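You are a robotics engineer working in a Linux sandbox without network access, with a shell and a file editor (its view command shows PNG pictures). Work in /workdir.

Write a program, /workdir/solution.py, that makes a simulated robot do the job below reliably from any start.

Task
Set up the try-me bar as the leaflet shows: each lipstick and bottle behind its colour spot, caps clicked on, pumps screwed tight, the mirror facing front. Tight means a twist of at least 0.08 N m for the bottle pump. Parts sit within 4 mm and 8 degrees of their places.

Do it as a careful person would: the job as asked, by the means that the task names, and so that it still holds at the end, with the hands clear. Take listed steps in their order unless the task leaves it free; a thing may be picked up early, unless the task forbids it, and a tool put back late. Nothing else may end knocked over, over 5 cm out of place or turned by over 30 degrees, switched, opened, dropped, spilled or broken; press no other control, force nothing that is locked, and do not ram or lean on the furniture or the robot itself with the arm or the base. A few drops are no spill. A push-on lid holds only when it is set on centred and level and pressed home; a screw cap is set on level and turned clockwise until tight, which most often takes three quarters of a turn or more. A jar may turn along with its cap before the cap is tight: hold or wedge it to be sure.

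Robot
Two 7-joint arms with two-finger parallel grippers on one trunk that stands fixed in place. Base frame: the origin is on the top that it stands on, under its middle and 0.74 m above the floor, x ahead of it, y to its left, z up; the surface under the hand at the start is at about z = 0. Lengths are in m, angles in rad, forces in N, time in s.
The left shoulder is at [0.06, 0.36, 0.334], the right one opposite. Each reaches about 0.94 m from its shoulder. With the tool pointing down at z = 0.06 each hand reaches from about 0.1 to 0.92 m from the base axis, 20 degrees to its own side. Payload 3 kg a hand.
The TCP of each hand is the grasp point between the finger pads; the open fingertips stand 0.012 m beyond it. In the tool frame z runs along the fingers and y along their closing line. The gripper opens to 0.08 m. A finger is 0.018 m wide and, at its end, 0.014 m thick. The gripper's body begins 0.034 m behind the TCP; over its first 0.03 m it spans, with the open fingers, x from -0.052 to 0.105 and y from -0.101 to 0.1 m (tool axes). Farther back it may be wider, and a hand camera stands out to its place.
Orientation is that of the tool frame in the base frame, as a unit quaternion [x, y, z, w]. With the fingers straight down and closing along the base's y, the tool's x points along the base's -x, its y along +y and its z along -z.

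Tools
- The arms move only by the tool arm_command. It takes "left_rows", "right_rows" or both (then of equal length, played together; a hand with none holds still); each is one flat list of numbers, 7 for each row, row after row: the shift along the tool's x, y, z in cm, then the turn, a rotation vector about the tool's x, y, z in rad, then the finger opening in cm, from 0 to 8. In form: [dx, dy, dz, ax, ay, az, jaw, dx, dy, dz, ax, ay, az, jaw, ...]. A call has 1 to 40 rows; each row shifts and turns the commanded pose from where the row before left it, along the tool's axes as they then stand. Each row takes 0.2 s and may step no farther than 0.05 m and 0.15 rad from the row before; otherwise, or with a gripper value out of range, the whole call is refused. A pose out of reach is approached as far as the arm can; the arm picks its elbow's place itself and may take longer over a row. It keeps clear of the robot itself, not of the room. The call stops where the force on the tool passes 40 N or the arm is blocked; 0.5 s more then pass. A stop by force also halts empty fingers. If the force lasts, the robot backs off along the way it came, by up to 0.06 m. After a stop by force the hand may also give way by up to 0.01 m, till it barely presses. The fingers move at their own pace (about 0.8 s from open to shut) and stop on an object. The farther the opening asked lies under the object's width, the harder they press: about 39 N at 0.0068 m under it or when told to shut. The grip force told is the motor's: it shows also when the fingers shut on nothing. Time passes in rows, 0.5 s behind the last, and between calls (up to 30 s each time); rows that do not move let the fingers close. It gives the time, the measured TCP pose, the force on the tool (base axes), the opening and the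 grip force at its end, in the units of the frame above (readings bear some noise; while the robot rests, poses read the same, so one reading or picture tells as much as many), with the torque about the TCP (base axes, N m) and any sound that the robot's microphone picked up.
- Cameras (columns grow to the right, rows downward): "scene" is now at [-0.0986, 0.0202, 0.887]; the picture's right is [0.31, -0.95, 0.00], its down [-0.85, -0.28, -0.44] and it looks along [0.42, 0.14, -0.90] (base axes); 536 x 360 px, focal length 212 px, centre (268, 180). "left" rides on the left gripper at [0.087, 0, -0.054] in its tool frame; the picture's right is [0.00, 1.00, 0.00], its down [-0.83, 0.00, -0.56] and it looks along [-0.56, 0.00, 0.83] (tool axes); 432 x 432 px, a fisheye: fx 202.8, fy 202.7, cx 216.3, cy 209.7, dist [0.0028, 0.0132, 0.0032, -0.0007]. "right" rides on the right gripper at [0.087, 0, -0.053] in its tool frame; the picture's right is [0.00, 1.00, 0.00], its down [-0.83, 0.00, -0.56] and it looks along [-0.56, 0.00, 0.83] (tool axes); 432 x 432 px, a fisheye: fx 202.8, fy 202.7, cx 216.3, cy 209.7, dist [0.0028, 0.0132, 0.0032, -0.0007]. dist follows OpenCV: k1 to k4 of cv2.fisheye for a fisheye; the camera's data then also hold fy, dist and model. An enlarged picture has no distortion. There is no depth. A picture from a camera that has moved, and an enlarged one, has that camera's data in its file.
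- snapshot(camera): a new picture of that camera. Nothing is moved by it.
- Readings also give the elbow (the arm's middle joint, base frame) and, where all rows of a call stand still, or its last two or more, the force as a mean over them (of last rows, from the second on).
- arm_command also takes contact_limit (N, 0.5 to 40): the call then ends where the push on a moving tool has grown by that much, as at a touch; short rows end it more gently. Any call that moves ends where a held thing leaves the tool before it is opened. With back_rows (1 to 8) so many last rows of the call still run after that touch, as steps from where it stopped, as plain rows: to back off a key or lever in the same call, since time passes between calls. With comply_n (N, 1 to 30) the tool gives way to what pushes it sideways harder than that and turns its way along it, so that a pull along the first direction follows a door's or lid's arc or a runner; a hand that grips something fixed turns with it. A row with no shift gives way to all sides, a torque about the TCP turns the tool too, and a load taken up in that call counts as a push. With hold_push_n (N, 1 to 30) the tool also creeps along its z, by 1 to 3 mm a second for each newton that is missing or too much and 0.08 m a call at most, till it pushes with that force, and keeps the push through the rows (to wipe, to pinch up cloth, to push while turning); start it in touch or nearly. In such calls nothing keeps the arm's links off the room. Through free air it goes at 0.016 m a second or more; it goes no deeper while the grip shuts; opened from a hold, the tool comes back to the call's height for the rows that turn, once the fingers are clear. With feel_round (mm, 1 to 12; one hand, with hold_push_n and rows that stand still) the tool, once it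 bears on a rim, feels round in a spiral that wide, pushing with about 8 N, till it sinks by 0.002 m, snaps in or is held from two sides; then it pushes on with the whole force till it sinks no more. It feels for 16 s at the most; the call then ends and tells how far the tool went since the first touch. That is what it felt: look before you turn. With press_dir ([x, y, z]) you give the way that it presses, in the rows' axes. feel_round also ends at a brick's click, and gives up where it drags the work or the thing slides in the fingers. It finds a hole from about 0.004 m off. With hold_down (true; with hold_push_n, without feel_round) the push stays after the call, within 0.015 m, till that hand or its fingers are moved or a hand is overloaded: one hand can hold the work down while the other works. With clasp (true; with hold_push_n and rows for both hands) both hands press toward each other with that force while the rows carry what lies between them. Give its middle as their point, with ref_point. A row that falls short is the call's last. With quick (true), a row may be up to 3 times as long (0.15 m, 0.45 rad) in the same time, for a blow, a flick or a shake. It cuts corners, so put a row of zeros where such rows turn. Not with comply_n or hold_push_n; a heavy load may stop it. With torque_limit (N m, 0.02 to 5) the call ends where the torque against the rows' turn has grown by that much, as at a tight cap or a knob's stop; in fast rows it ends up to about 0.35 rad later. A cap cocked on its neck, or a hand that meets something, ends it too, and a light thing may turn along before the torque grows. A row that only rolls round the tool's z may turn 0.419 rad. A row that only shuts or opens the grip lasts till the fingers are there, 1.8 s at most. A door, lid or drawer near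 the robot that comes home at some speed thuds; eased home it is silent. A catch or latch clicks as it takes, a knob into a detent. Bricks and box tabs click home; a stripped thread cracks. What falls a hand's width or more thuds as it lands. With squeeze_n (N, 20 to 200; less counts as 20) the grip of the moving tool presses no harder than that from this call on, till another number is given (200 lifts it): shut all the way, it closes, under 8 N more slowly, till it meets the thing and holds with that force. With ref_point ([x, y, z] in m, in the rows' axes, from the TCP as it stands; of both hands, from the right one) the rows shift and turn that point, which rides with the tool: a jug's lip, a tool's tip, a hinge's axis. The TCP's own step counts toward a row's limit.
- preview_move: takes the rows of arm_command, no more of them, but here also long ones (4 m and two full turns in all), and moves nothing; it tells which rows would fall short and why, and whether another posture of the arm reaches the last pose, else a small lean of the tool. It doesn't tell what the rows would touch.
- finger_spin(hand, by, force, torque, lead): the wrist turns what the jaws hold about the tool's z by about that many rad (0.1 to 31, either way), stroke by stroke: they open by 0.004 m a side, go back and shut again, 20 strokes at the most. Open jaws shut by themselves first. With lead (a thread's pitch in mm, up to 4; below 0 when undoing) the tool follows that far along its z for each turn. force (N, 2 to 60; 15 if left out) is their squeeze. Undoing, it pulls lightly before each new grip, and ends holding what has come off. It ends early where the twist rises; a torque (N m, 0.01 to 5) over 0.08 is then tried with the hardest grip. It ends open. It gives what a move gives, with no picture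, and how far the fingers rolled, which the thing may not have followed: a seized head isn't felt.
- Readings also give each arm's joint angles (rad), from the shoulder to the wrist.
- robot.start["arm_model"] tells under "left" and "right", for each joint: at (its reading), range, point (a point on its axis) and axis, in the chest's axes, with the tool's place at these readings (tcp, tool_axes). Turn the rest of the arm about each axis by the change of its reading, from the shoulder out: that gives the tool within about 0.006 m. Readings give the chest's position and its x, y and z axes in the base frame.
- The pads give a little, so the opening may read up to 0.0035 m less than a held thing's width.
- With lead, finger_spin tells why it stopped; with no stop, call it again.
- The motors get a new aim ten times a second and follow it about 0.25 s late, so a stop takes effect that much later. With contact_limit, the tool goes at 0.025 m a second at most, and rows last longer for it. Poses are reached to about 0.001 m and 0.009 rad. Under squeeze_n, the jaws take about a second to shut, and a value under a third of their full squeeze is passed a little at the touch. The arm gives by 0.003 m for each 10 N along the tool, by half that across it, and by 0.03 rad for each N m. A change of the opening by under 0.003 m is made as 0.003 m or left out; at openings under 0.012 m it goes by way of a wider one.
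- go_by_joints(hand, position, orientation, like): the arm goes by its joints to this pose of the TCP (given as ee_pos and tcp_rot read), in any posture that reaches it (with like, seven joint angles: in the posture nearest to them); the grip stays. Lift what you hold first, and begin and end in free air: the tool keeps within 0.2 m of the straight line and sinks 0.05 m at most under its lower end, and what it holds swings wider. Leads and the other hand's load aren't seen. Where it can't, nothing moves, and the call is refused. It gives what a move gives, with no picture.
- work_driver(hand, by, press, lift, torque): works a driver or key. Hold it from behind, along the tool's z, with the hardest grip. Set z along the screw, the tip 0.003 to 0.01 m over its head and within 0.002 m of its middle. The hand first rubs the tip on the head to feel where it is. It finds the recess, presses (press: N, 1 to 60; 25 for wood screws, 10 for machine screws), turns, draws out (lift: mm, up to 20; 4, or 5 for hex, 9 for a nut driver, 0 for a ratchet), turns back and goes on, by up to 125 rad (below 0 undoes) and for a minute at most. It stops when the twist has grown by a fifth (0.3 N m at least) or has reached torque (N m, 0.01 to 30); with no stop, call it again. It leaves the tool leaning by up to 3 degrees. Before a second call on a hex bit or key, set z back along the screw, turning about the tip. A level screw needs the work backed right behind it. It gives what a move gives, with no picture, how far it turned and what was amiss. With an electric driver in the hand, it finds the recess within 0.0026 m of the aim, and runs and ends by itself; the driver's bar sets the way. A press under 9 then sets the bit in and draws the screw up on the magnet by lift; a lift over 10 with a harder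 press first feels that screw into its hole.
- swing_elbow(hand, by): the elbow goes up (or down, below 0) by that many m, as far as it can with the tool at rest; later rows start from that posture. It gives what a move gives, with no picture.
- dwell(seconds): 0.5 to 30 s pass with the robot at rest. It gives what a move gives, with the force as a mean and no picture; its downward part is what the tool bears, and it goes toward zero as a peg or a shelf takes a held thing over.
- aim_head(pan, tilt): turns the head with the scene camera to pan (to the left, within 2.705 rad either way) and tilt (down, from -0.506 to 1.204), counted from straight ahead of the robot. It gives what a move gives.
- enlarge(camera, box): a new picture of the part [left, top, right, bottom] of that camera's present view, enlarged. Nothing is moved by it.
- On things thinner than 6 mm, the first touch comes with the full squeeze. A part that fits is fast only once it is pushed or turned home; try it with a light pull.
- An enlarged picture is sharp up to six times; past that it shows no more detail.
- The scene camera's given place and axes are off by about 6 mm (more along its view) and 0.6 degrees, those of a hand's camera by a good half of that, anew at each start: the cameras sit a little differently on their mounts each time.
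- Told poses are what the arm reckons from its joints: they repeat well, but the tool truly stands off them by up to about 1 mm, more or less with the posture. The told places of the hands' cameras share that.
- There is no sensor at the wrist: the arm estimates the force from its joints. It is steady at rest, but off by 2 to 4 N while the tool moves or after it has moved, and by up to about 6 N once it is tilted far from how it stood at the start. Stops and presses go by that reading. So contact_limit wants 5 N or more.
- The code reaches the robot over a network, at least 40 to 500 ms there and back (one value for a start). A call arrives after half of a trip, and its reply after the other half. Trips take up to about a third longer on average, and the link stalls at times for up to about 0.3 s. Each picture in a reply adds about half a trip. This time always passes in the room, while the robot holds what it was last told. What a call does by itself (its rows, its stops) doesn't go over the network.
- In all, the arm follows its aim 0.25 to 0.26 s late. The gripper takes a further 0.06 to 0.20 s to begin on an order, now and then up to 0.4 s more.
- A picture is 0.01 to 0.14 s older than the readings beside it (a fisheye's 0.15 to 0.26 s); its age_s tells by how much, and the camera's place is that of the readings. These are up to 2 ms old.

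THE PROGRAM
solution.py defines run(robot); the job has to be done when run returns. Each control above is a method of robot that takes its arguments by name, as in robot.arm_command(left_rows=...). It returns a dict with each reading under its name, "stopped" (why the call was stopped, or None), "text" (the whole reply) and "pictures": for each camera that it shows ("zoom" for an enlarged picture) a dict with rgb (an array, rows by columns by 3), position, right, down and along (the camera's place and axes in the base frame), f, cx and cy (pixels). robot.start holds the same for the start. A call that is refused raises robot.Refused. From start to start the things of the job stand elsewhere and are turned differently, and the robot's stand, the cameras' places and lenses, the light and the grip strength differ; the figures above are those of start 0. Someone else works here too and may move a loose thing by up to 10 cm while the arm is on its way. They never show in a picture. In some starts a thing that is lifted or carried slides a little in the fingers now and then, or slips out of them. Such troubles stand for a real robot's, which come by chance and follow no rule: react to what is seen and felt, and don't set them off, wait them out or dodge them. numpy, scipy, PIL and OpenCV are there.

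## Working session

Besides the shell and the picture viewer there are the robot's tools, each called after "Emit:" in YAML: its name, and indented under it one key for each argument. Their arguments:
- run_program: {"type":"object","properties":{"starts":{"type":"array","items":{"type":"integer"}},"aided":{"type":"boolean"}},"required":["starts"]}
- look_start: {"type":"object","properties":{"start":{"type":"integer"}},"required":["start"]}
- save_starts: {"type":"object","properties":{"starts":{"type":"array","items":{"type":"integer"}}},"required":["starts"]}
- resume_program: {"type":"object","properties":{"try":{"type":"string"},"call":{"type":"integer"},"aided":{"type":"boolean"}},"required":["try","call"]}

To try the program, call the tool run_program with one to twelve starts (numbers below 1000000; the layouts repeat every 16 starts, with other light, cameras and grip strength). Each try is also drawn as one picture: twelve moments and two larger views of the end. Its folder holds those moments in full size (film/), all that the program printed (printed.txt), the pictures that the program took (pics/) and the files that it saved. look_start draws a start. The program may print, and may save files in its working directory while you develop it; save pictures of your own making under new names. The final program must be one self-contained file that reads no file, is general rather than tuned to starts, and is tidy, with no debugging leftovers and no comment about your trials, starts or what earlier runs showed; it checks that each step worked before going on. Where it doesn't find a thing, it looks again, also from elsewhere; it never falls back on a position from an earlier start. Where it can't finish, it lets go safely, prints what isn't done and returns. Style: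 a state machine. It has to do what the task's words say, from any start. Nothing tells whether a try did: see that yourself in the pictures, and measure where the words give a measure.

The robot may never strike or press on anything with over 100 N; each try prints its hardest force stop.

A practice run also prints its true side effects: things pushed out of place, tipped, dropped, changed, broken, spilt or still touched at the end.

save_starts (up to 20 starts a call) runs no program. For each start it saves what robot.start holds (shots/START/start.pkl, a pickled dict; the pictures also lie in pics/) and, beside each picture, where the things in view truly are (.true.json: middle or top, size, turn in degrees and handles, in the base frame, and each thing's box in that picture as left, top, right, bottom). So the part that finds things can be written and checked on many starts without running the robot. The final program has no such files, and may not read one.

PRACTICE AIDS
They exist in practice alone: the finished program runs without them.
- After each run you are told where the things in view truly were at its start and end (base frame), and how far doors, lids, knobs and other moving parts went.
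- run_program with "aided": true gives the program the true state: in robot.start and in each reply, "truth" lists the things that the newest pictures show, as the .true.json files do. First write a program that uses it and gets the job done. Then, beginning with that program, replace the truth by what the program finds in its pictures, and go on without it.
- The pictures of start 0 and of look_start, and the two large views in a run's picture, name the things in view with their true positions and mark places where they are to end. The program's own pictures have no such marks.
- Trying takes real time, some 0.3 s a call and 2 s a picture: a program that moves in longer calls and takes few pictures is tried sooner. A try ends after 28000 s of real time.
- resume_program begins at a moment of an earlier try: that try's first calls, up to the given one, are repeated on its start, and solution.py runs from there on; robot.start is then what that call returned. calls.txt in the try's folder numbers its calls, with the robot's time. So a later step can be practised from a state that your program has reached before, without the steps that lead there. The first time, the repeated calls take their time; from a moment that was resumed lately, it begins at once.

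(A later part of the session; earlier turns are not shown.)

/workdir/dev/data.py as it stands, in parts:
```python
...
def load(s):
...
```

```bash
cd /workdir && cat src/p3_arm.py
```

```text
# ---------------------------------------------------------------- the robot

DOWN = pose(turn=(0, np.pi, 0))
CAMERA_MOUNT = pose((0.087, 0, -0.0535), (0, -0.595, 0)) @ upright(yaw=np.pi / 2)
WIDE_OPEN = 0.08
ROW_LIMIT = 40
WRIST_BEHIND, WRIST_NEAREST, WRIST_FARTHEST, WRIST_TWIST = 0.207, 0.288, 0.77, 2.65
STAND = Shape([Round(106, 0, 50), Block(150, 56, 40, 125)]), np.eye(4)


class Setback(Exception):
    """A step did not go as planned; the job takes stock and tries again."""


@functools.lru_cache
def hand_shape(opening):
    """The gripper, open by so many mm, with its camera and the wrist, in the tool's frame."""
    fingers = [Block(width, outer - inner, low, high, y=side * (opening + outer + inner) / 2)
               for side in (-1, 1)
               for width, inner, outer, low, high in ((18, 0, 15, -7, 12), (20, 6, 21, -15, -7), (21, 9, 27, -34, -15))]
    return Shape([*fingers, Block(46, 206, -55, -34)],
                 soft=[Block(64, 206, -110, -55), Block(28, 34, -91, -50, x=-42), Block(40, 32, -90, -60, x=93),
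                       Block(18, 32, -60, -52, x=91), Block(50, 14, -105, -72, x=55), Block(50, 180, -165, -110),
                       Round(112, -290, -110)])


def limb(a, b, thickness):
    """The shape and the pose of a link that runs from the point a to the point b."""
    way, cap = unit(b - a), 0.4 * thickness
    return (Shape([Round(thickness, -cap, norm(b - a) / MM + cap)]),
            pose(a, unit(np.cross((0, 0, 1), way)) * np.arccos(way[2])))


def steps_between(A, B, stride, swing=0.0):
    """The poses along the straight way from A to B, which turns by swing about the vertical."""
    turn = turn_of(inverse(A) @ upright(yaw=-swing) @ B)
    n = int(max(norm(B[:3, 3] - A[:3, 3]) / stride, (norm(turn) + abs(swing)) / (4 * stride))) + 1
    return [pose(A[:3, 3] + (B - A)[:3, 3] * share, (0, 0, swing * share)) @ pose(-A[:3, 3]) @ A @ pose(turn=turn * share)
            for share in np.arange(1, n + 1) / n]


class Camera:
    """One of the robot's cameras. mend corrects its told pose; white is the table's colour in it."""

    def __init__(self, robot, name):
        self.robot, self.name = robot, name
        self.whole = robot.snapshot(camera=name)["pictures"][name]
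        self.mend, self.white = np.eye(4), np.full(3, 180.0)

    def enlarge(self, *groups):
        """One view from an enlarged picture of each group of pixels."""
        size, pictures = np.array(self.whole["rgb"].shape[1::-1]), []
        for pixels in groups:
            low = np.clip(pixels.min(0), 0, size - 24)
            box = [float(v) for v in (*low, *np.clip(pixels.max(0), low + 24, size))]
            pictures.append(self.robot.enlarge(camera=self.name, box=box)["pictures"]["zoom"])
        return View(stitched(pictures) if len(pictures) > 1 else pictures[0], self.mend, self.white)


class Rig:
    """The robot with its newest readings, its two arms and its scene camera."""

    def __init__(self, robot):
        self.robot = robot
        self.readings = robot.aim_head(pan=0.1, tilt=1.08)
        self.camera = Camera(robot, "scene")
        self.arms = [Arm(self, "left"), Arm(self, "right")]

    def act(self, control, **arguments):
        self.readings = getattr(self.robot, control)(**arguments)
        return self.readings

    def look(self, *groups):
        """A view of these groups of points from the scene camera, which knows what the robot hides."""
        whole = View(self.camera.whole, self.camera.mend, self.camera.white)
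        view = self.camera.enlarge(*(whole.project(points) for points in groups))
        return view.behind([STAND, *(part for arm in self.arms for part in arm.body())])


class Arm:
    """One arm with its gripper and camera; aim is the pose and jaw the opening that it was last told."""

    def __init__(self, rig, side):
        self.rig, self.side = rig, side
        self.sign = 1 if side == "left" else -1
        self.shoulder = np.array([0.06, 0.36 * self.sign, 0.334])
        self.column = limb(self.shoulder * (1, 1, 0), self.shoulder, 190)
        self.parked = upright(0.36, 0.64 * self.sign, 0.4, 0.6 * self.sign) @ DOWN
        self.camera = Camera(rig.robot, side)
        self.aim, self.jaw = self.tool, WIDE_OPEN

    def reading(self, name):
        return np.array(self.rig.readings[f"{self.side}_{name}"])

    @property
    def tool(self):
        return pose(self.reading("ee_pos"), Rotation.from_quat(self.reading("tcp_rot")).as_rotvec())

    @property
    def opening(self):
        return float(self.reading("opening"))

    def body(self):
        elbow, wrist = self.reading("elbow"), apply(self.tool, (0, 0, -WRIST_BEHIND))
        return [self.column, limb(self.shoulder, elbow, 220), limb(elbow, wrist, 220),
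                (hand_shape(round(self.opening / MM)), self.tool)]

    def posture(self, T):
        """The wrist's distance and bearing from the shoulder, and its twist from the middle of its range."""
        x, y, _ = apply(T, (0, 0, -WRIST_BEHIND)) - self.shoulder
        bearing = np.arctan2(y, x)
        return np.hypot(x, y), bearing, wrapped(np.arctan2(-T[0, 1], T[1, 1]) - bearing + self.sign * np.pi / 4)

    def route(self, start, goal, level, stride=0.035):
        """The poses on the way up to the level, across round the shoulder, and down to the goal."""
        A, B = raised(start, level - start[2, 3]), raised(goal, level - goal[2, 3])
        across = steps_between(A, B, stride, sum(self.posture(B)[1:]) - sum(self.posture(A)[1:]))
        for k, T in enumerate(across[:-1]):
            distance, bearing, _ = self.posture(T)
            across[k] = upright(*max(WRIST_NEAREST - distance, 0) * np.array([np.cos(bearing), np.sin(bearing)])) @ T
        path = [start, A, A, *across, B, goal, goal]
        return [T for pair in zip(path, path[1:]) for T in steps_between(*pair, 1.05 * stride)]

    def rows(self, poses):
        rows = []
        for A, B in zip([self.aim, *poses], poses):
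            step = inverse(A) @ B
            rows += [*step[:3, 3] * 100, *turn_of(step), self.jaw * 100]
        return {f"{self.side}_rows": [float(v) for v in rows]}

    def reaches(self, *goals):
        """Whether the arm can go to these poses, one after the other, each from above."""
        poses = [T for pair in zip([self.aim, *goals], goals) for T in self.route(*pair, 0.22, 0.2)]
        return "every row is in reach" in self.rig.robot.preview_move(**self.rows(poses[:ROW_LIMIT]))["text"]

    def play(self, poses, **options):
        """Plays one row for each pose. Returns the reply; the aim follows where the arm stopped short."""
        reply = self.rig.act("arm_command", **self.rows(poses), **options)
        miss = inverse(poses[-1]) @ self.tool
        short = norm(miss[:3, 3]) > 2.5 * MM or norm(turn_of(miss)) > 0.025
        self.aim = self.tool if short or reply["stopped"] else poses[-1]
        return reply

    def follow(self, poses):
        """Moves through free air."""
        for first in range(0, len(poses), ROW_LIMIT):
            stretch = poses[first:first + ROW_LIMIT]
            stopped = self.play(stretch)["stopped"]
            miss = inverse(stretch[-1]) @ self.tool
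            if stopped or norm(miss[:3, 3]) > 12 * MM or norm(turn_of(miss)) > 0.05:
                raise Setback(f"the {self.side} arm did not get there ({stopped or 'out of reach'})")

    def move(self, goal):
        self.follow([*steps_between(self.aim, goal, 0.025), goal])

    def travel(self, goal, level):
        self.follow(self.route(self.aim, goal, level))

    def settle(self, goal, point=(0, 0, 0)):
        """Nudges the tool till its point is where the goal pose puts it."""
        for _ in range(4):
            miss = apply(goal, point) - apply(self.tool, point)
            if norm(miss * (1, 1, 0.5)) < 0.4 * MM:
                break
            self.play([pose(0.8 * miss) @ self.aim])

    def feel_down(self, depth, force):
        """Goes straight down by depth or till the push has grown by force. Returns the reply."""
        return self.play(steps_between(self.aim, raised(self.aim, -depth), max(2 * MM, depth / 35)),
                         contact_limit=force)

    def grip(self, opening, **options):
        self.jaw = min(opening, WIDE_OPEN)
        return self.play([self.aim] * 2, **options)

    def look(self, points):
        """A view of these points from the hand's camera, which knows what the robot hides."""
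        lens, q = self.camera.whole, apply(inverse(self.tool @ CAMERA_MOUNT @ self.camera.mend), points)
        angle = np.minimum(np.arctan2(norm(q[:, :2]), q[:, 2]), 0.9)
        bent = angle * np.polyval([*lens["dist"][::-1], 1], angle ** 2)
        view = self.camera.enlarge(unit(q[:, :2]) * bent[:, None] * lens["f"] + (lens["cx"], lens["cy"]))
        return view.behind([STAND, self.column, (Shape(hand_shape(round(self.opening / MM)).drawn), self.tool)])
```

```bash
cd /workdir && cat src/p4_things.py src/p5_find.py
```

```text
# ---------------------------------------------------------------- the things of the job

@dataclass(eq=False)
class Paint:
    """A colour: its hue and the hue's spread in degrees, and the range of its depth."""
    hue: float
    spread: float
    palest: float
    deepest: float

    def matches(self, view, points):
        hue, depth = view.colours(points)
        beyond = depth - depth.clip(self.palest, self.deepest)
        return np.exp(-(wrapped(hue - self.hue, 360) / self.spread) ** 4 - (beyond / 0.04) ** 2)


class Speckle:
    """The look of a bundle of swabs: colourless and full of fine detail."""

    @staticmethod
    def matches(view, points):
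        around = view.project(points)[..., None, :] + spread_over(4, 4)[:, :2]
        return (sample(view.detail, around).min(-1) / 0.04 - 0.7).clip(0, 1) * (view.colours(points)[1] < 0.1)


class Shade:
    """The look of clear plastic: colourless, and a little darker than the table all round it."""

    @staticmethod
    def matches(view, points):
        ring = circle(0, 0, 0, 26 * MM, 12 * MM)[0]
        inside, around = (sample(view.tone, view.project(points[..., None, :] + r)).mean(-1) for r in (ring / 5, ring))
        darker = np.percentile(around, 40, -1) - inside.mean(-1)
        return (darker / 0.05).clip(0, 1) * (darker < 0.45) * (view.colours(points)[1] < 0.16)


@dataclass(eq=False)
class Kind:
    """A sort of thing. painted gives the heights (mm) between which its paint shows; stance is its
    pose over its place on the table; the fingers hold it by its width at the height grip."""
    name: str
    shape: Shape
    paint: Paint = None
    painted: tuple = ()
    stance: np.ndarray = None
    width: float = 0.0
    grip: float = 0.0


BAR_TOP = 32
LIPSTICK_COLUMNS, BOTTLE_COLUMNS = (-99, -33, 33, 99), (-112, -46)
SPOTS = ([Round(22, BAR_TOP, BAR_TOP, x, -56) for x in LIPSTICK_COLUMNS]
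         + [Round(20, BAR_TOP, BAR_TOP, x, 8) for x in BOTTLE_COLUMNS])
SPOT_PLACES = np.array([spot.middle for spot in SPOTS])
LIPSTICK_SHAPE = Shape([Block(19.1, 19.1, 0, 36.7), Round(15, 36.7, 51.5)], soft=[Round(12.5, 51.5, 71)], period=np.pi / 2)
BOTTLE_SHAPE = Shape([Block(36, 36, 0, 62), Round(18, 62, 73)], [Round(12, 73, 73)], period=np.pi / 2, step=2 * MM)

BAR = Kind("bar", Shape([], [*SPOTS, Block(290, 144, BAR_TOP, BAR_TOP)], [Block(290, 144, 0, BAR_TOP)], step=3 * MM))
LEAFLET = Kind("leaflet", Shape([], [Block(420, 297, 0, 0, y=148.5)], [Block(420, 297, -40, 0, y=148.5)], step=8 * MM),
               stance=pose((0, 0, 4 * MM), (60 * DEG, 0, 0)))
HOLDER = Kind("pump holder", Shape([Block(110, 50, 0, 56)], period=np.pi, step=4 * MM), stance=upright())
REST = Kind("mirror rest", Shape([Block(96, 50, 0, 22)], period=np.pi, step=4 * MM), stance=upright())
BOTTLES = [Kind(f"{name} bottle", BOTTLE_SHAPE, paint, (48, 62), upright(), 36 * MM, 55 * MM)
           for name, paint in (("buff", Paint(62, 8, 0.3, 0.48)), ("pecan", Paint(62, 7, 0.56, 0.8)))]
LIPSTICKS = [Kind(f"{name} lipstick", LIPSTICK_SHAPE, paint, (8, 66), upright(), 20 * MM, 39.5 * MM)
             for name, paint in (("ruby", Paint(26, 12, 0.55, 1.7)), ("coral", Paint(51, 9, 0.62, 1.4)),
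                                 ("petal", Paint(5, 15, 0.3, 0.52)), ("plum", Paint(-32, 22, 0.17, 0.8)))]
PUMP = Kind("pump", Shape([Round(25.2, 0, 19.5), Round(15.6, 27, 39.5)], soft=[Round(9, 19.5, 27), Round(4, -48, 0)]),
            Paint(77, 9, 0.5, 1.4), (3, 17), upright(z=56 * MM), 25 * MM, 14.5 * MM)
MIRROR = Kind("mirror", Shape([Block(69, 6, 0, 125)], period=np.pi, step=4 * MM),
              Paint(7, 16, 0.13, 0.33), (122, 125), pose((0, 0, 4 * MM), (-3 * DEG, 0, 0)), 6 * MM, 105 * MM)
POT = Kind("swab pot", Shape([Round(36, 0, 57.5)], [Round(33, 57.5, 57.5)], [Round(30, 57.5, 78)]),
           Speckle, (64, 76), upright(), 36 * MM, 49 * MM)
CAP = Kind("cap", Shape([Round(20.6, 0, 41.5)]), Shade, (8, 36), upright(), 20.5 * MM, 32 * MM)
MIRROR_IN_REST = Shape([Block(69, 6, 18, 125), Block(96, 50, -4, 18)], step=4 * MM)
PUMP_SEATS = (-32 * MM, 32 * MM)


# ---------------------------------------------------------------- finding things

CELL = 5 * MM
TABLE_TOP = np.dstack(np.meshgrid(np.arange(0.06, 0.69, CELL), np.arange(-0.58, 0.62, CELL), 0.0))
LEVELS = np.arange(12, 130, 15) * MM
ALIKE = 0.42


def peaks(response, apart, floor, most):
    """The rows and the columns of the highest local maxima."""
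    rows, columns = np.nonzero((response >= cv2.dilate(response, disc(apart))) & (response > floor))
    order = np.argsort(-response[rows, columns])[:most]
    return rows[order], columns[order]


def find_bar(view):
    """The bar's pose, from its pattern of bright spots on black, or None."""
    cell, low, high = 2 * MM, TABLE_TOP[0, 0], TABLE_TOP[-1, -1]
    grid = np.dstack(np.meshgrid(np.arange(low[0], high[0], cell), np.arange(low[1], high[1], cell), BAR_TOP * MM))
    plan = sample(view.tone, view.project(grid)).max(-1)
    spotty = (cv2.erode(plan, disc(3)) - cv2.dilate(plan, disc(8) - np.pad(disc(7), 1))).clip(0)
    near_spot = np.minimum(cv2.dilate(spotty, disc(2)), 0.3)
    best, most = None, 1.3
    for a, b in itertools.permutations(grid[peaks(blurred(spotty, 1.5), 5, 0.02, 40)][:, :2], 2):
        if abs(norm(b - a) - norm(SPOT_PLACES[3] - SPOT_PLACES[0])) < 10 * MM:
            T = upright(*(a + b) / 2, yaw=np.arctan2(*(b - a)[::-1])) @ upright(y=-SPOT_PLACES[0, 1])
            score = sample(near_spot, (apply(T, SPOT_PLACES) - low)[:, :2] / cell).sum()
            if score > most:
                best, most = T, score
    return None if best is None else fit_resting([view], BAR.shape, best, 4 * MM)


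def spot_order(view, bar, kinds, spots):
    """The kinds in the order of the spots that have their colours."""
    matches = [kind.paint.matches(view, apply(bar, spots)) for kind in kinds]
    return [kinds[k] for k in linear_sum_assignment(np.log(np.transpose(matches) + 1e-9), maximize=True)[1]]


def painted_places(views, kind):
    """The places on the table over which the views agree that this kind's paint shows."""
    levels, paint, most = np.linspace(*kind.painted, 4) * MM + kind.stance[2, 3], kind.paint, 40
    found, count = np.zeros((2, *TABLE_TOP.shape[:2]))
    for view, level in itertools.product(views, levels):
        framed = view.frames(TABLE_TOP + (0, 0, level))
        found[framed] += paint.matches(view, TABLE_TOP[framed] + (0, 0, level))
        count += framed
    return TABLE_TOP[peaks(blurred(found / (count + len(levels) / 2), 1), 5, 0.06, most)]


def likeness(views, kind, T):
    """How well the views bear out that a thing of this kind has about the pose T, from 0 to 1."""
    share = np.mean([outline_share([view], kind.shape, fit_edges([view], kind.shape, T, reaches=(2, 1)))
                     for view in views])
    if kind.paint is None:
        return share
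    axis = apply(T, np.outer(np.linspace(*kind.painted, 12), (0, 0, MM)))
    faces = [axis + 0.35 * kind.width * unit(np.cross(np.cross(T[:3, 2], view.eye - axis), T[:3, 2])) for view in views]
    return share * np.sqrt(0.1 + 1.8 * np.mean([kind.paint.matches(*pair) for pair in zip(views, faces)]))


def faces_front(views, T):
    """Whether the mirror's glass, and not its painted back, is on the front of the pose T."""
    face, vote = apply(T, spread_over(20 * MM, 10 * MM, (1, 0, 0), (0, 0, 1.8)) + (0, 0, 70 * MM)), 0
    for view in views:
        side = -unit(view.eye - face.mean(0)) @ T[:3, 1]
        vote += side * abs(side) * (0.4 - MIRROR.paint.matches(view, face[view.shows(face)])).sum()
    return vote >= 0


@dataclass(eq=False)
class Thing:
    """A thing on the table; its pose is None while it is lost or in a hand."""
    kind: Kind
    pose: np.ndarray = None


class Table:
    """What is known to be where, and the room that other, unknown things take up."""

    def __init__(self):
        self.things = [Thing(kind) for kind in (BAR, LEAFLET, *BOTTLES[::-1], *LIPSTICKS, HOLDER, PUMP, PUMP,
                                                MIRROR, REST, POT, CAP, CAP, CAP, CAP)]
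        self.bar = self.things[0]
        self.clutter = np.zeros((0, 3))

    def known(self, kind):
        return [thing for thing in self.things if thing.kind is kind and thing.pose is not None]

    def screens(self, *but):
        return [(thing.kind.shape, thing.pose) for thing in self.things if thing.pose is not None and thing not in but]

    def fits(self, thing, T):
        """Whether the other things leave room for this thing's middle in the pose T."""
        shape = thing.kind.shape
        core = apply(T, shape.solids[0].middle)
        return all(other.distance(apply(inverse(at), core)) > 0.6 * shape.solids[0].half.min()
                   for other, at in self.screens(thing)) or thing.kind in (MIRROR, REST)

    def showing(self, views, thing, T):
        """The sharpest few views that would show most of the thing in the pose T."""
        shape = thing.kind.shape.solids[0]
        body = apply(T, corners_of(shape.middle - 0.7 * shape.half, shape.middle + 0.9 * shape.half))
        views = [view.behind(self.screens(thing)) for view in views if view.frames(body).all()]
        views = sorted((view for view in views if view.shows(body).sum() >= 4), key=lambda view: view.pixel(body[0]))
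        return views[:3]

    def measure(self, views, thing, T, reach, turns=(0,)):
        """Looks for the thing near the pose T. Returns its likeness (None if hidden) and its pose."""
        views = self.showing(views, thing, T)
        if not views:
            return None, T
        T = fit_resting(views, thing.kind.shape, T, reach, turns)
        if thing.kind is MIRROR and not faces_front(views, T):
            T = fit_resting(views, MIRROR.shape, upright(*T[:2, 3], 0, yaw_of(T) + np.pi) @ MIRROR.stance, 10 * MM)
        return likeness(views, thing.kind, T), T

    def strange_room(self, views):
        """For each place and level, the share of the views that show something unknown there."""
        room = TABLE_TOP[:, :, None] + np.outer(LEVELS, (0, 0, 1))
        votes = np.zeros((*room.shape[:-1], 2))
        for view in views:
            framed = view.frames(room)
            votes[framed] += sample(view.behind(self.screens()).strange(), view.project(room[framed]))
        return votes[..., 1] / (votes[..., 0] + 0.15)

    def guesses(self, views, kind):
        """Poses near which a thing of this kind may stand, likeliest first, with a reach and turns to search."""
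        turns = np.arange(0, kind.shape.period + DEG, 8 * DEG)
        if kind is PUMP:
            for holder, seat in itertools.product(self.known(HOLDER), PUMP_SEATS):
                yield holder.pose @ upright(seat) @ kind.stance, 5 * MM, turns
        elif kind is HOLDER:
            for place in painted_places(views, PUMP):
                yield pose(place), 44 * MM, turns
        elif kind is MIRROR:
            for place in painted_places(views, kind):
                T = pose(place) @ kind.stance
                near = [view for view in views if view.shows(apply(T, MIRROR_IN_REST.corners)).mean() > 0.6]
                yield fit_resting(near[:4], MIRROR_IN_REST, T, 48 * MM, np.arange(0, 360, 8) * DEG), 5 * MM, [0]
        elif kind is REST:
            for mirror in self.known(MIRROR):
                yield upright(*mirror.pose[:2, 3], 0, yaw_of(mirror.pose)), 5 * MM, [0]
        elif kind is CAP:
            filled = self.strange_room(views)[..., :3].mean(-1)
            for place in TABLE_TOP[peaks(blurred(filled, 1.4) - blurred(filled, 4), 4, 0.1, 40)]:
                yield pose(place), 14 * MM, turns
        else:
            for place in painted_places(views, kind):
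                yield pose(place), 14 * MM, turns

    def search(self, views):
        """Looks all over the views for the things that are lost."""
        for kind in dict.fromkeys(thing.kind for thing in self.things if thing.pose is None):
            lost = [thing for thing in self.things if thing.kind is kind and thing.pose is None]
            finds = (self.measure(views, lost[0], *guess) for guess in self.guesses(views, kind)
                     if self.fits(lost[0], guess[0]))
            finds = list(itertools.islice((find for find in finds if find[0] is not None), 2 + 3 * len(lost)))
            self.finds[kind] = finds
            for alike, T in sorted(finds, key=lambda find: -find[0]):
                if lost and alike > ALIKE and self.fits(lost[0], T):
                    lost.pop().pose = T


def find_leaflet(view):
    guesses = [upright(0.5, 0, 0, yaw * DEG) @ LEAFLET.stance for yaw in range(-114, -65, 2)]
    T = search_edges([view], LEAFLET.shape, guesses, spread_over(0.3, 6 * MM, (0.6, 0, 0)), 3 * MM)
    return fit_edges([view], LEAFLET.shape, T, reaches=(6, 4, 2))
```

```bash
cd /workdir && cat dev/util.py dev/data.py dev/c9.py dev/dbg.py dev/exp2.py dev/exp3.py dev/show.py; grep -n "def calibrate" -A32 runs/011_start0/solution.py; ls runs
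```

```text
import os; os.environ["OMP_NUM_THREADS"]=os.environ["OPENBLAS_NUM_THREADS"]="1"
import pickle,sys,glob,numpy as np,cv2
sys.path.insert(0,'/workdir/dev'); from show import sheet
np.set_printoptions(precision=2,suppress=True,linewidth=160)
for _f in sorted(glob.glob('/workdir/src/p*.py')): exec(compile(open(_f).read(),_f,'exec'))
def draw(v,items,s=1):
    im=cv2.resize(np.uint8(v.rgb.clip(0,255)),None,fx=s,fy=s,interpolation=cv2.INTER_CUBIC)
    for sh,T in items:
        for u in v.outline(sh,T)[1]: cv2.circle(im,tuple(np.int32(((u+.5)*s-.5)*16)),10,(0,255,0),-1,cv2.LINE_AA,4)
    return im[::-1,::-1] if v.size[0]==432 else im
from util import *
STARTS=[0,2,4,5,7,8,9,10,11,13,14,15]
def white_of(views):
    t=np.concatenate([v.rgb[::4,::4].reshape(-1,3) for v in views]); b=t.sum(1)
    return np.median(t[b>np.median(b)],0)
def load(s):
    L=pickle.load(open(f'/workdir/runs/011_start{s}/log.pkl','rb')); d=pickle.load(open(f'/workdir/runs/011_start{s}/truth.pkl','rb'))
    mend={e['hand']:e['mend'] for e in L}
    V=[]
    L.append(dict(tag='mos',hand='scene',pic=stitched([e['pic'] for e in L if e['tag']=='tile'])))
    for i in(9,19): L[i]['tag']='wide'
    for e in L:
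        v=View(e['pic'],mend[e['hand']],None); v.tag=e['tag']; v.hand=e['hand']
        if 'tool' in e: v.screens.append((Shape(hand_shape(e['opening']).solids[:7]),e['tool']))
        V.append(v)
    for h in mend:
        w=white_of([v for v in V if v.hand==h and v.tag in('cal','over')])
        for v in V:
            if v.hand==h: v.white=w
    return V,d
def tpose(t): return upright(t['centre'][0],t['centre'][1],t['foot_top_z'][0],t['yaw']*DEG)
import sys,time; sys.path.insert(0,'dev')
from data import *
def limb(a,b,d):
    w=np.array(b)-a; ax=np.cross((0,0,1),unit(w))
    return Shape([Round(d,-d*.4,norm(w)/MM+d*.4)]),pose(a,unit(ax)*np.arccos(unit(w)[2]))
def truths(d,kind):
    n=kind.name
    out=[]
    for t in d['truth']:
        m=t['name'].replace(' tester','').replace('tester ','').replace('bottle pump','pump').replace('lipstick cap','cap').replace('try-me bar leaflet','leaflet')
        if m==n:
            T=tpose(t)
            if kind is LEAFLET: T=T@upright(y=-.096)
            if kind is MIRROR: T=T@upright(y=-.0033)
            out.append(T)
    return out
def job(s):
    V,d=load(s); t0=time.time()
    arms=[l for g in(1,-1) for l in (limb((.06,.36*g,0),(.06,.36*g,.334),200),limb((.06,.36*g,.334),(.02,.36*g,.655),230),limb((.02,.36*g,.655),(.4,.42*g,.6),220))]
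    views=[v.behind(arms if v.tag=='mos' else [arms[0],arms[3]]) for v in V if v.tag in sys.argv[2]]
    tb=Table(); tb.finds={}; tb.bar.pose=d['bar']; tb.things[1].pose=find_leaflet(V[31])
    tb.search(views)
    o=f'{s} {time.time()-t0:.0f}s leaf e{gap(tb.things[1].pose,truths(d,LEAFLET)[0])*1000:.0f} '+''.join(k.name[:2] for k in spot_order(V[21],d['bar'],LIPSTICKS,SPOT_PLACES[:4])+spot_order(V[21],d['bar'],BOTTLES,SPOT_PLACES[4:]))
    for kind,finds in tb.finds.items():
        tr=truths(d,kind)
        if not tr: continue
        err=lambda T:min(gap(T,t) for t in tr)*1000
        good=[max([a for a,T in finds if a and gap(T,t)<.007],default=0) for t in tr]; bad=max([a for a,T in finds if a and err(T)>=7],default=0)
        es=[err(t.pose) if t.pose is not None else 999 for t in tb.things if t.kind is kind]
        ye=''
        if kind.shape.period and es[0]<999:
            y=wrapped(yaw_of(tb.known(kind)[0].pose)-yaw_of(tr[0]),2*np.pi if kind is MIRROR else kind.shape.period)/DEG
            if abs(y)>5: ye=f'YAW{y:.0f}'
        o+=f' | {kind.name[:3] if kind not in(HOLDER,REST) else kind.name[-4:]} {min(good)*100:.0f}/{bad*100:.0f}'+(f' ERR{max(es):.0f}' if max(es)>5 else '')+ye
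    return o
if __name__=='__main__':
  from multiprocessing import Pool
  cv2.setNumThreads(1)
  with Pool(2) as p: print('\n'.join(p.map(job,eval(sys.argv[1]))))

# ---- development logging
import pickle as _pk, time as _time
LOG=[]; TAG=['']; RIG=[None]; VERBOSE=globals().get('VERBOSE',1); TRUE={}
_act=Rig.act
def _extra(r): return [l for l in r['text'].split('\n') if not l.startswith(('t:','left','right','chest','head','stopped'))]
def _act2(self,control,**a):
    RIG[0]=self
    r=_act(self,control,**a)
    h=a.get('hand') or ('left' if 'left_rows' in a else 'right')
    o={k[:7]:(round(v,2) if isinstance(v,float) else v) for k,v in a.items() if 'rows' not in k and k!='hand'}
    if VERBOSE and (o or r['stopped'] or _extra(r)):
        print(f"    t={r['t']} {h[0]} {o} p={np.round(np.array(r[h+'_ee_pos'])*1000,1)} F={r[h+'_force']} T={r[h+'_wrist_torque']} o={r[h+'_opening']*1000:.1f}/{r[h+'_gripper_force']}",(r['stopped'] or '')[:90 if VERBOSE==1 and 'as much as' in (r['stopped'] or '') else 500],_extra(r) or '')
    return r
Rig.act=_act2
_vi=View.__init__
def _vi2(self,p,m,w): _vi(self,p,m,w); self._pic=p
View.__init__=_vi2
def _wrap_look(cls):
    f=cls.look
    def look(self,*a):
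        v=f(self,*a); rig=getattr(self,'rig',self)
        e=dict(tag=TAG[0],hand=self.camera.name,pic=dict(v._pic,rgb=np.uint8(np.round(v._pic['rgb']))),mend=self.camera.mend,white=self.camera.white,t=rig.readings['t'],
               readings={k:x for k,x in rig.readings.items() if k.startswith(('left','right'))})
        if cls is Arm: e.update(tool=self.tool,opening=self.opening)
        if 'HOOK' in globals(): HOOK(e)
        v._id=len(LOG); LOG.append(e); return v
    cls.look=look
_wrap_look(Arm); _wrap_look(Rig)
_run=run
def run(robot):
    np.set_printoptions(precision=2,suppress=True,linewidth=200)
    try: _run(robot)
    finally: _pk.dump(LOG,open('log.pkl','wb'))

def run(robot):
    rig=Rig(robot); L,R=rig.arms; truth={}
    def note(r):
        for t in r.get('truth',[]): truth[(t['name'],tuple(t['centre']))]=t
    note(robot.start)
    def at(T,z): T=T.copy(); T[2,3]=z; return T
    park=lambda a: upright(.45,.42*a.sign,.40)@DOWN
    for a in rig.arms: a.move(at(a.aim,.34),park(a))
    r=rig.act('aim_head',pan=0.1,tilt=1.08)
    r=robot.snapshot(camera='scene'); note(r); rig.scene=r['pictures']['scene']
    TAG[0]='over'; bar=find_bar(rig.look(area(.15,.6,-.3,.35)))
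    bars=[]
    for a in rig.arms:
        V=[]; TAG[0]='cal'
        for yaw,dx,dy,z in ((30,.04,.08,.27),(0,.02,-.06,.21),(-90,0,.07,.2),(-90,.02,-.1,.29),(-150,-.02,0,.23)):
            T=upright(bar[0,3]+dx,bar[1,3]+dy*a.sign,z,yaw*DEG*a.sign)@DOWN
            a.move(T); V.append(a.look(apply(bar,BAR.corners*1.15)))
        a.mend,b=calibrate(V,bar); bars.append(b); print(b[:2,3]*1000,round(yaw_of(b)/DEG,2))
        s=a.sign; TAG[0]='hand'
        for x,y,yaw in ((.3,.08,-80),(.42,.3,70),(.55,.29,105),(.45,.45,0),(.48,.6,-91)):
            a.move(upright(x,y*s,.31,yaw*DEG*s)@DOWN)
            if yaw==-80: a.look(area(.1,.32,-.1*s,.25*s,.04))
            else: a.look(area(.22,.55,.28*s,.56*s,.06))
            if yaw<=0: note(robot.snapshot(camera=a.side))
        a.move(park(a))
    TAG[0]='scal'; rig.mend,_=calibrate([rig.look(apply(bar,BAR.corners*1.15))],bars[0],True)
    TAG[0]='tile'
    for x in (.1,.3,.5):
        for y in (-.52,-.14,.24): rig.look(area(x-.01,x+.21,y-.01,y+.39,.04))
    TAG[0]='leaf'; rig.look(area(.42,.75,-.3,.4,.27))
    _pk.dump(dict(truth=list(truth.values()),bar=bars[0]),open('truth.pkl','wb'))

VERBOSE=2
def run(robot):
    rig=Rig(robot); L,R=rig.arms
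    bar=upright(.38185,.0728,0,-1.3616)
    place=lambda x,y,z: bar@upright(x*MM,y*MM,z*MM)
    def cube(T,r): return T[:3,3]+r*np.array(list(itertools.product((-1,1),repeat=3)))
    def true(a,name,near):
        ts=[t for t in robot.snapshot(camera=a.side)['truth'] if name in t['name']]
        t=min(ts,key=lambda t:norm(np.array(t['centre'][:2])-near[:2,3])); print('  TRUE',t); return t
    def carry(a,name,src,dst,h,yaw,yaw2,w,depth,drop=True,sq=200):
        TAG[0]=name; print(name)
        G=src@upright(z=h*MM,yaw=yaw*DEG)@DOWN; P=dst@upright(z=h*MM,yaw=yaw2*DEG)@DOWN
        a.jaw=(w+16)*MM
        a.travel(raised(G,.11),.25); true(a,name,G); a.look(cube(src,.06)); a.move(raised(G,.03)); t=true(a,name,G)
        if norm(G[:2,3]-t['centre'][:2])>.005: G[:2,3]=t['centre'][:2]; a.travel(raised(G,.03),.15)
        a.look(cube(raised(src,.02),.03))
        a.settle(raised(G,.03)); a.feel_down(.03,8); a.grip(0,squeeze_n=sq)
        a.travel(raised(P,.004),.25); a.settle(raised(P,.004)); a.look(cube(raised(dst,.005),.03))
        a.feel_down(depth*MM,6); print('  foot z',a.tool[2,3]/MM-h,'lateral',(a.tool-P)[:2,3]/MM)
        if drop: rel(a,w)
    def rel(a,w):
        z=a.tool[2,3]; a.grip((w+12)*MM); print('  released dz',(a.tool[2,3]-z)/MM); g=raised(a.aim,.06); a.move(g); print('  aim err',(a.tool-g)[:3,3]/MM); a.look(cube(raised(a.aim,-.08),.035))
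    for a in rig.arms: a.travel(a.parked,.4)
    carry(L,'ruby',upright(.482,.3406,0,-90.4*DEG),place(-99,-28,32),41,90,90,20,30)
    carry(L,'cap',upright(.2385,.0281),place(-99,-28,87),32,0,90,20,50,False)
    L.look(cube(raised(L.tool,-.025),.025)); true(L,'cap',L.tool)
    for f in (10,14,20):
        L.feel_down(.012,f); print('  foot z',L.tool[2,3]/MM-32); true(L,'cap',L.tool); L.look(cube(raised(L.tool,-.025),.025))
    for k in range(3): L.play([raised(L.aim,.003)]); print(L.reading('force')); true(L,'ruby',L.tool); L.look(cube(raised(L.tool,-.035),.03))
    L.feel_down(.02,6)
    rel(L,20); true(L,'cap',L.tool)
    L.travel(L.parked,.4)
    carry(R,'pecan',upright(.4368,-.122,0,-82*DEG),place(-46,40,32),55,90+90,90,36,36)
    carry(R,'pump',upright(.3572,-.1852,.056),place(-46,40,131),14.5,0,135,25,75)
    true(R,'pump',R.tool)
    S=place(-46,40,78+14.5)@upright(yaw=135*DEG)@DOWN
    R.move(S)
    for k in range(12):
        r=rig.act('finger_spin',hand='right',by=1.57,force=20,torque=0.12,lead=3); R.aim=R.tool; print('yaw',wrapped(yaw_of(R.tool)-yaw_of(S)),r['right_joint angles'][-1])
        if r['stopped']: break
        g=raised(S,R.tool[2,3]-S[2,3]); R.move(g); print('  err',(R.tool-g)[:3,3]/MM)
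    rel(R,26); true(R,'pump',R.tool)
    R.travel(R.parked,.4)
    TAG[0]='scene'; rig.look(corners_of((.05,-.6,0),(.75,.62,0)))
import sys,pickle,numpy as np,cv2
from PIL import Image
def sheet(ims,out,cols=4,scale=1.0,labels=None):
    ims=[cv2.resize(np.ascontiguousarray(i),None,fx=scale,fy=scale,interpolation=cv2.INTER_AREA if scale<1 else cv2.INTER_CUBIC) for i in ims]
    h=max(i.shape[0] for i in ims);w=max(i.shape[1] for i in ims);cols=min(cols,len(ims));rows=(len(ims)+cols-1)//cols
    M=np.zeros((rows*h,cols*w,3),np.uint8)
    for k,i in enumerate(ims):
        if labels: cv2.putText(i,str(labels[k]),(3,14),0,0.45,(255,255,0),1,cv2.LINE_AA)
        M[k//cols*h:k//cols*h+i.shape[0],k%cols*w:k%cols*w+i.shape[1]]=i
    Image.fromarray(M).save(out)
if __name__=='__main__':
    L=pickle.load(open(sys.argv[1],'rb'))
    idx=eval(sys.argv[2],{'L':L,'tag':lambda t:[i for i,e in enumerate(L) if t in e['tag']]})
    sheet([L[i]['pic']['rgb'][::-1,::-1] for i in idx],'v/a.png',int(sys.argv[3]),float(sys.argv[4]),[f"{i} {L[i]['tag']}" for i in idx])
499:def calibrate(views, bar, bar_known=False):
500-    """The correction of a camera's told pose, and the bar's pose, from that camera's views of the bar."""
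501-    sights = []
502-    for view in views:
503-        T = fit_standing([view], BAR, bar, 25 * MM)[0]
504-        T, seen = fit_edges([view], BAR, T, [1] * 6, (4, 3, 2, 1.2, 0.8, 0.6))
505-        if seen > 0.5:
506-            sights.append((view, view.project(apply(T, SPOT_PLACES))))
507-    if len(sights) < min(3, len(views)):
508-        raise Setback("a camera does not show the bar well enough")
509-
510-    def misses(x):
511-        spots = apply(bar @ upright(x[6], x[7], 0, x[8]), SPOT_PLACES)
512-        found = [x[:3] / (6 * MM), x[3:6] / (0.6 * DEG), x[6:] / (1e-5 if bar_known else 0.05)]
513-        for view, pixels in sights:
514-            view.camera = view.told @ pose(x[:3], x[3:6])
515-            found.append((view.project(spots) - pixels).ravel() * view.pixel(spots.mean(0)) / (0.3 * MM))
516-        return np.concatenate(found)
517-
518-    x = least_squares(misses, np.zeros(9), x_scale=MM, loss="soft_l1").x
519-    return pose(x[:3], x[3:6]), bar @ upright(x[6], x[7], 0, x[8])
520-
521-def run(robot):
522-    rig=Rig(robot); L,R=rig.arms; truth={}
523-    def note(r):
524-        for t in r.get('truth',[]): truth[(t['name'],tuple(t['centre']))]=t
525-    note(robot.start)
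526-    def at(T,z): T=T.copy(); T[2,3]=z; return T
527-    park=lambda a: upright(.45,.42*a.sign,.40)@DOWN
528-    for a in rig.arms: a.move(at(a.aim,.34),park(a))
529-    r=rig.act('aim_head',pan=0.1,tilt=1.08)
530-    r=robot.snapshot(camera='scene'); note(r); rig.scene=r['pictures']['scene']
531-    TAG[0]='over'; bar=find_bar(rig.look(area(.15,.6,-.3,.35)))
002_start1
003_start1
004_start1
005_start1
006_start1
007_start1
008_start6
009_start6
010_start7
010_start8
011_start0
011_start10
011_start11
011_start13
011_start14
011_start15
011_start2
011_start4
011_start5
011_start7
011_start8
011_start9
012_start6
```

```bash
cd /workdir && cat runs/012_start6/printed.txt | cut -c1-900 | head -60; ls runs/012_start6 runs/012_start6/*
```

```text
ruby
  TRUE {'name': 'ruby tester lipstick', 'centre': [0.482, 0.341, 0.035], 'size': [0.02, 0.02, 0.07], 'yaw': -90.0, 'tilt': 0, 'foot_top_z': [0.0, 0.071]}
  TRUE {'name': 'ruby tester lipstick', 'centre': [0.482, 0.341, 0.035], 'size': [0.02, 0.02, 0.07], 'yaw': -90.0, 'tilt': 0, 'foot_top_z': [0.0, 0.071]}
    t=21.8 l {'contact': 8} p=[482.  340.5  40.5] F=[0.1, 1.4, -0.2] T=[-0.16, 0.03, -0.15] o=36.3/0.1  
    t=23.2 l {'squeeze': 200} p=[482.  340.5  40.6] F=[0.2, 1.2, 0.2] T=[-0.15, 0.04, -0.15] o=19.1/42.4  
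    t=34.4 l {'contact': 6} p=[333.7 163.4  58.1] F=[-0.6, 1.8, 2.1] T=[-0.1, 0.18, 0.04] o=18.6/43.2 stopped in row 11 (left hand): the force on the tool changed by as much as was asked; the commanded pose now lies on the row's line, as far along as the tool got 
  foot z 17.099999999999994 lateral [-0.2  -0.43]
  released dz 0.0
  aim err [ 0.6  0.9 -0.5]
cap
  TRUE {'name': 'lipstick cap', 'centre': [0.238, 0.028, 0.021], 'size': [0.021, 0.021, 0.042], 'yaw': 73.0, 'tilt': 0, 'foot_top_z': [0.0, 0.042]}
  TRUE {'name': 'lipstick cap', 'centre': [0.238, 0.028, 0.021], 'size': [0.021, 0.021, 0.042], 'yaw': 73.0, 'tilt': 0, 'foot_top_z': [0.0, 0.042]}
    t=50.2 l {'contact': 8} p=[238.5  27.8  32.2] F=[1.5, 0.0, 0.1] T=[-0.19, 0.13, 0.0] o=35.7/0.0  
    t=51.6 l {'squeeze': 200} p=[238.4  27.9  32.1] F=[1.5, -0.1, -0.1] T=[-0.17, 0.15, 0.01] o=20.0/42.9  
    t=64.3 l {'contact': 6} p=[334.  163.4  85.1] F=[-0.1, 1.1, 1.1] T=[-0.03, 0.17, -0.22] o=20.0/42.6 stopped in row 22 (left hand): the force on the tool changed by as much as was asked; the commanded pose now lies on the row's line, as far along as the tool got 
  foot z 53.099999999999994 lateral [ 0.1  -0.43]
  TRUE {'name': 'lipstick cap', 'centre': [0.334, 0.163, 0.074], 'size': [0.021, 0.021, 0.042], 'yaw': 86.0, 'tilt': 0, 'foot_top_z': [0.053, 0.095]}
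    t=65.9 l {'contact': 10} p=[334.2 164.   85. ] F=[0.5, 1.2, -0.9] T=[0.09, 0.11, -0.21] o=20.0/42.9 stopped in row 3 (left hand): the force on the tool changed by as much as was asked; the commanded pose now lies on the row's line, as far along as the tool got ['heard: snap']
  foot z 53.0
  TRUE {'name': 'lipstick cap', 'centre': [0.334, 0.164, 0.074], 'size': [0.021, 0.021, 0.042], 'yaw': 86.0, 'tilt': 0, 'foot_top_z': [0.053, 0.095]}
    t=67.5 l {'contact': 14} p=[334.3 163.9  84. ] F=[-0.8, 2.0, 1.1] T=[-0.07, 0.09, -0.21] o=20.0/43.1 stopped in row 3 (left hand): the force on the tool changed by as much as was asked; the commanded pose now lies on the row's line, as far along as the tool got 
  foot z 52.0
  TRUE {'name': 'lipstick cap', 'centre': [0.334, 0.164, 0.073], 'size': [0.021, 0.021, 0.042], 'yaw': 86.0, 'tilt': 0, 'foot_top_z': [0.052, 0.094]}
    t=69.1 l {'contact': 20} p=[334.9 163.7  84. ] F=[0.2, 1.1, 1.6] T=[0.04, 0.09, -0.15] o=20.0/43.3 stopped in row 3 (left hand): the force on the tool changed by as much as was asked; the commanded pose now lies on the row's line, as far along as the tool got 
  foot z 52.0
  TRUE {'name': 'lipstick cap', 'centre': [0.334, 0.164, 0.073], 'size': [0.021, 0.021, 0.042], 'yaw': 86.0, 'tilt': 0, 'foot_top_z': [0.052, 0.094]}
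[ 0.7  0.9 -1.2]
  TRUE {'name': 'ruby tester lipstick', 'centre': [0.333, 0.164, 0.054], 'size': [0.02, 0.02, 0.07], 'yaw': -78.0, 'tilt': 0, 'foot_top_z': [0.019, 0.09]}
[ 0.8  0.6 -1.2]
  TRUE {'name': 'ruby tester lipstick', 'centre': [0.333, 0.164, 0.057], 'size': [0.02, 0.02, 0.07], 'yaw': -78.0, 'tilt': 0, 'foot_top_z': [0.022, 0.092]}
[-0.6  0.7 -1.2]
  TRUE {'name': 'ruby tester lipstick', 'centre': [0.333, 0.164, 0.06], 'size': [0.02, 0.02, 0.07], 'yaw': -78.0, 'tilt': 0, 'foot_top_z': [0.024, 0.095]}
    t=74.8 l {'contact': 6} p=[334.1 163.8  84. ] F=[0.2, -0.7, 0.5] T=[0.08, 0.07, -0.04] o=20.0/42.7 stopped in row 7 (left hand): the force on the tool changed by as much as was asked; the commanded pose now lies on the row's line, as far along as the tool got 
  released dz -0.10000000000000286
  aim err [-0.4 -0.6 -0.4]
  TRUE {'name': 'lipstick cap', 'centre': [0.334, 0.164, 0.073], 'size': [0.021, 0.021, 0.042], 'yaw': 86.0, 'tilt': 0, 'foot_top_z': [0.052, 0.094]}
pecan
  TRUE {'name': 'pecan tester bottle', 'centre': [0.437, -0.122, 0.037], 'size': [0.036, 0.036, 0.073], 'yaw': -82.0, 'tilt': 0, 'foot_top_z': [0.0, 0.073]}
  TRUE {'name': 'pecan tester bottle', 'centre': [0.437, -0.122, 0.037], 'size': [0.036, 0.036, 0.073], 'yaw': -82.0, 'tilt': 0, 'foot_top_z': [0.0, 0.073]}
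    t=98.9 r {'contact': 8} p=[ 436.6 -121.4   54.2] F=[1.1, 0.1, 1.0] T=[0.08, 0.13, 0.06] o=52.0/0.0  
    t=100.8 r {'squeeze': 200} p=[ 436.6 -121.4   54.3] F=[1.0, 0.0, 1.1] T=[0.08, 0.12, 0.06] o=35.7/43.4  
    t=112.2 r {'contact': 6} p=[411.3 126.4  64.1] F=[0.7, -0.4, 1.0] T=[0.12, 0.1, 0.1] o=35.7/42.8 stopped in row 16 (right hand): the force on the tool changed by as much as was asked; the commanded pose now lies on the row's line, as far along as the tool got 
  foot z 9.100000000000009 lateral [-0.12  0.3 ]
  released dz 0.0
  aim err [-0.2 -0.4 -0.1]
pump
  TRUE {'name': 'bottle pump', 'centre': [0.357, -0.185, 0.052], 'size': [0.026, 0.026, 0.088], 'yaw': -96.0, 'tilt': 0, 'foot_top_z': [0.008, 0.096]}
  TRUE {'name': 'bottle pump', 'centre': [0.357, -0.185, 0.052], 'size': [0.026, 0.026, 0.088], 'yaw': -96.0, 'tilt': 0, 'foot_top_z': [0.008, 0.096]}
    t=126.3 r {'contact': 8} p=[ 356.6 -185.3   70.4] F=[2.2, -0.2, 0.9] T=[-0.11, 0.09, 0.1] o=40.7/0.0  
    t=127.5 r {'squeeze': 200} p=[ 356.6 -185.2   70.5] F=[2.1, 0.5, 1.4] T=[-0.08, 0.1, 0.09] o=24.6/42.9  
    t=142.4 r {'contact': 6} p=[411.4 126.8  92.8] F=[0.0, -0.9, 1.4] T=[0.18, 0.03, 0.1] o=24.6/43.0 stopped in row 30 (right hand): the force on the tool changed by as much as was asked; the commanded pose now lies on the row's line, as far along as the tool got 
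  foot z 78.3 lateral [-0.02  0.7 ]
  released dz 0.0
  aim err [-0.3 -0.4  0.1]
  TRUE {'name': 'bottle pump', 'centre': [0.412, 0.127, 0.074], 'size': [0.026, 0.026, 0.088], 'yaw': -40.0, 'tilt': 0, 'foot_top_z': [0.03, 0.118]}
    t=154.6 r {'by': 1.57, 'force': 20, 'torque': 0.12, 'lead': 3} p=[411.7 126.2  91.3] F=[0.1, -0.3, 1.1] T=[0.05, -0.09, 0.12] o=38.9/0.0  ['fingers rolled: 1.571', 'strokes: 2']
yaw -1.5665822952653272 1.36
  err [ 0.18  0.1  -0.1 ]
    t=166.5 r {'by': 1.57, 'force': 20, 'torque': 0.12, 'lead': 3} p=[410.9 126.2  90.6] F=[0.8, -1.0, -0.5] T=[0.14, -0.03, 0.04] o=38.9/0.1  ['fingers rolled: 1.571', 'strokes: 2']
yaw -1.5748277683708958 1.447
runs/012_start6/calls.txt
runs/012_start6/film.png
runs/012_start6/log.pkl
runs/012_start6/printed.txt
runs/012_start6/solution.py

runs/012_start6:
calls.txt
film
film.png
log.pkl
pics
printed.txt
solution.py

runs/012_start6/film:
00_0s.png
01_16s.png
02_34s.png
03_52s.png
04_69s.png
05_90s.png
06_101s.png
07_119s.png
08_142s.png
09_178s.png
10_214s.png
11_255s.png

runs/012_start6/pics:
000_left.json
000_left.png
000_right.json
000_right.png
000_scene.json
000_scene.png
002_scene.json
002_scene.png
003_left.json
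003_left.png
004_right.json
004_right.png
009_left.json
009_left.png
010_zoom.json
010_zoom.png
013_left.json
013_left.png
014_zoom.json
014_zoom.png
024_zoom.json
024_zoom.png
029_zoom.json
029_zoom.png
032_left.json
032_left.png
033_zoom.json
033_zoom.png
035_left.json
035_left.png
036_zoom.json
036_zoom.png
051_zoom.json
051_zoom.png
054_zoom.json
054_zoom.png
055_left.json
055_left.png
057_left.json
057_left.png
058_zoom.json
058_zoom.png
060_left.json
060_left.png
061_zoom.json
061_zoom.png
063_left.json
063_left.png
064_zoom.json
064_zoom.png
067_left.json
067_left.png
068_zoom.json
068_zoom.png
070_left.json
070_left.png
071_zoom.json
071_zoom.png
073_left.json
073_left.png
074_zoom.json
074_zoom.png
079_zoom.json
079_zoom.png
080_left.json
080_left.png
085_right.json
085_right.png
086_zoom.json
086_zoom.png
088_right.json
088_right.png
089_zoom.json
089_zoom.png
102_zoom.json
102_zoom.png
107_zoom.json
107_zoom.png
110_right.json
110_right.png
111_zoom.json
111_zoom.png
113_right.json
113_right.png
114_zoom.json
114_zoom.png
125_zoom.json
125_zoom.png
130_zoom.json
130_zoom.png
131_right.json
131_right.png
158_zoom.json
158_zoom.png
159_right.json
159_right.png
161_zoom.json
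161_zoom.png
```

View /workdir/start0/pics/000_scene.png

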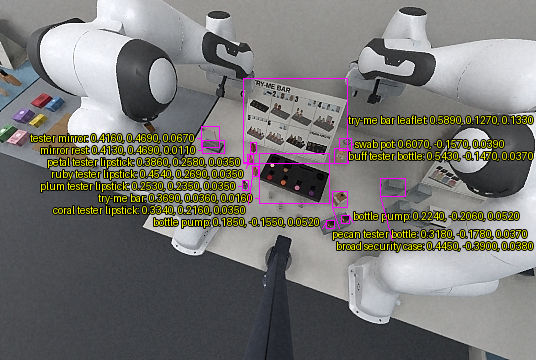

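```bash
cd /workdir && python3 dev/show.py runs/012_start6/log.pkl "[0,1,2,3,4,5,6,7,14,15,16,17,18,19,20,21]" 4 0.8 && cat runs/012_start6/printed.txt | cut -c1-400 | tail -18; python3 - <<'E'
import pickle
L=pickle.load(open('runs/012_start6/log.pkl','rb'))
print([(i,e['tag'],e['pic']['rgb'].shape) for i,e in enumerate(L)])
E
```

```text
  err [0.18 0.7  0.2 ]
    t=189.9 r {'by': 1.57, 'force': 20, 'torque': 0.12, 'lead': 3} p=[411.4 126.9  89.5] F=[1.3, 0.8, 0.9] T=[-0.14, 0.08, 0.03] o=38.9/0.0  ['fingers rolled: 1.571', 'strokes: 2']
yaw -1.5660156927146245 1.499
  err [0.28 0.7  0.  ]
    t=201.7 r {'by': 1.57, 'force': 20, 'torque': 0.12, 'lead': 3} p=[411.  126.3  88.4] F=[1.6, -0.9, -0.2] T=[0.02, -0.01, 0.09] o=39.1/0.0  ['fingers rolled: 1.571', 'strokes: 2']
yaw -1.5748255745294042 1.506
  err [0.08 1.   0.4 ]
    t=213.6 r {'by': 1.57, 'force': 20, 'torque': 0.12, 'lead': 3} p=[411.3 126.3  87.8] F=[1.8, 1.1, 0.8] T=[-0.04, 0.05, 0.07] o=39.1/0.2  ['fingers rolled: 1.571', 'strokes: 2']
yaw -1.5665861451931757 1.506
  err [-0.32  0.2  -0.1 ]
    t=225.5 r {'by': 1.57, 'force': 20, 'torque': 0.12, 'lead': 3} p=[411.3 126.7  87.4] F=[0.8, 1.5, 0.7] T=[-0.04, 0.09, 0.19] o=39.1/0.1  ['fingers rolled: 1.571', 'strokes: 2']
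yaw -1.5748272479358434 1.513
  err [0.18 1.1  0.  ]
    t=244.8 r {'by': 1.57, 'force': 20, 'torque': 0.12, 'lead': 3} p=[411.5 126.5  86.4] F=[1.9, 0.0, 0.9] T=[0.01, 0.14, 0.07] o=39.1/0.1 the twist at the wrist rose to the torque asked for ['fingers rolled: 1.1', 'strokes: 3']
yaw -1.5723364790146634 1.511
  released dz 0.0
  aim err [-0.4 -0.7 -0.2]
  TRUE {'name': 'bottle pump', 'centre': [0.411, 0.127, 0.068], 'size': [0.026, 0.026, 0.088], 'yaw': -38.0, 'tilt': 0, 'foot_top_z': [0.024, 0.112]}
[(0, 'ruby', (432, 432, 3)), (1, 'ruby', (432, 432, 3)), (2, 'ruby', (432, 432, 3)), (3, 'ruby', (432, 432, 3)), (4, 'cap', (432, 432, 3)), (5, 'cap', (432, 432, 3)), (6, 'cap', (432, 432, 3)), (7, 'cap', (432, 432, 3)), (8, 'cap', (432, 432, 3)), (9, 'cap', (432, 432, 3)), (10, 'cap', (432, 432, 3)), (11, 'cap', (432, 432, 3)), (12, 'cap', (432, 432, 3)), (13, 'cap', (432, 432, 3)), (14, 'cap', (432, 432, 3)), (15, 'pecan', (432, 432, 3)), (16, 'pecan', (432, 432, 3)), (17, 'pecan', (432, 432, 3)), (18, 'pecan', (432, 432, 3)), (19, 'pump', (432, 432, 3)), (20, 'pump', (432, 432, 3)), (21, 'pump', (432, 432, 3)), (22, 'pump', (432, 432, 3)), (23, 'pump', (432, 432, 3)), (24, 'scene', (360, 536, 3))]
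```

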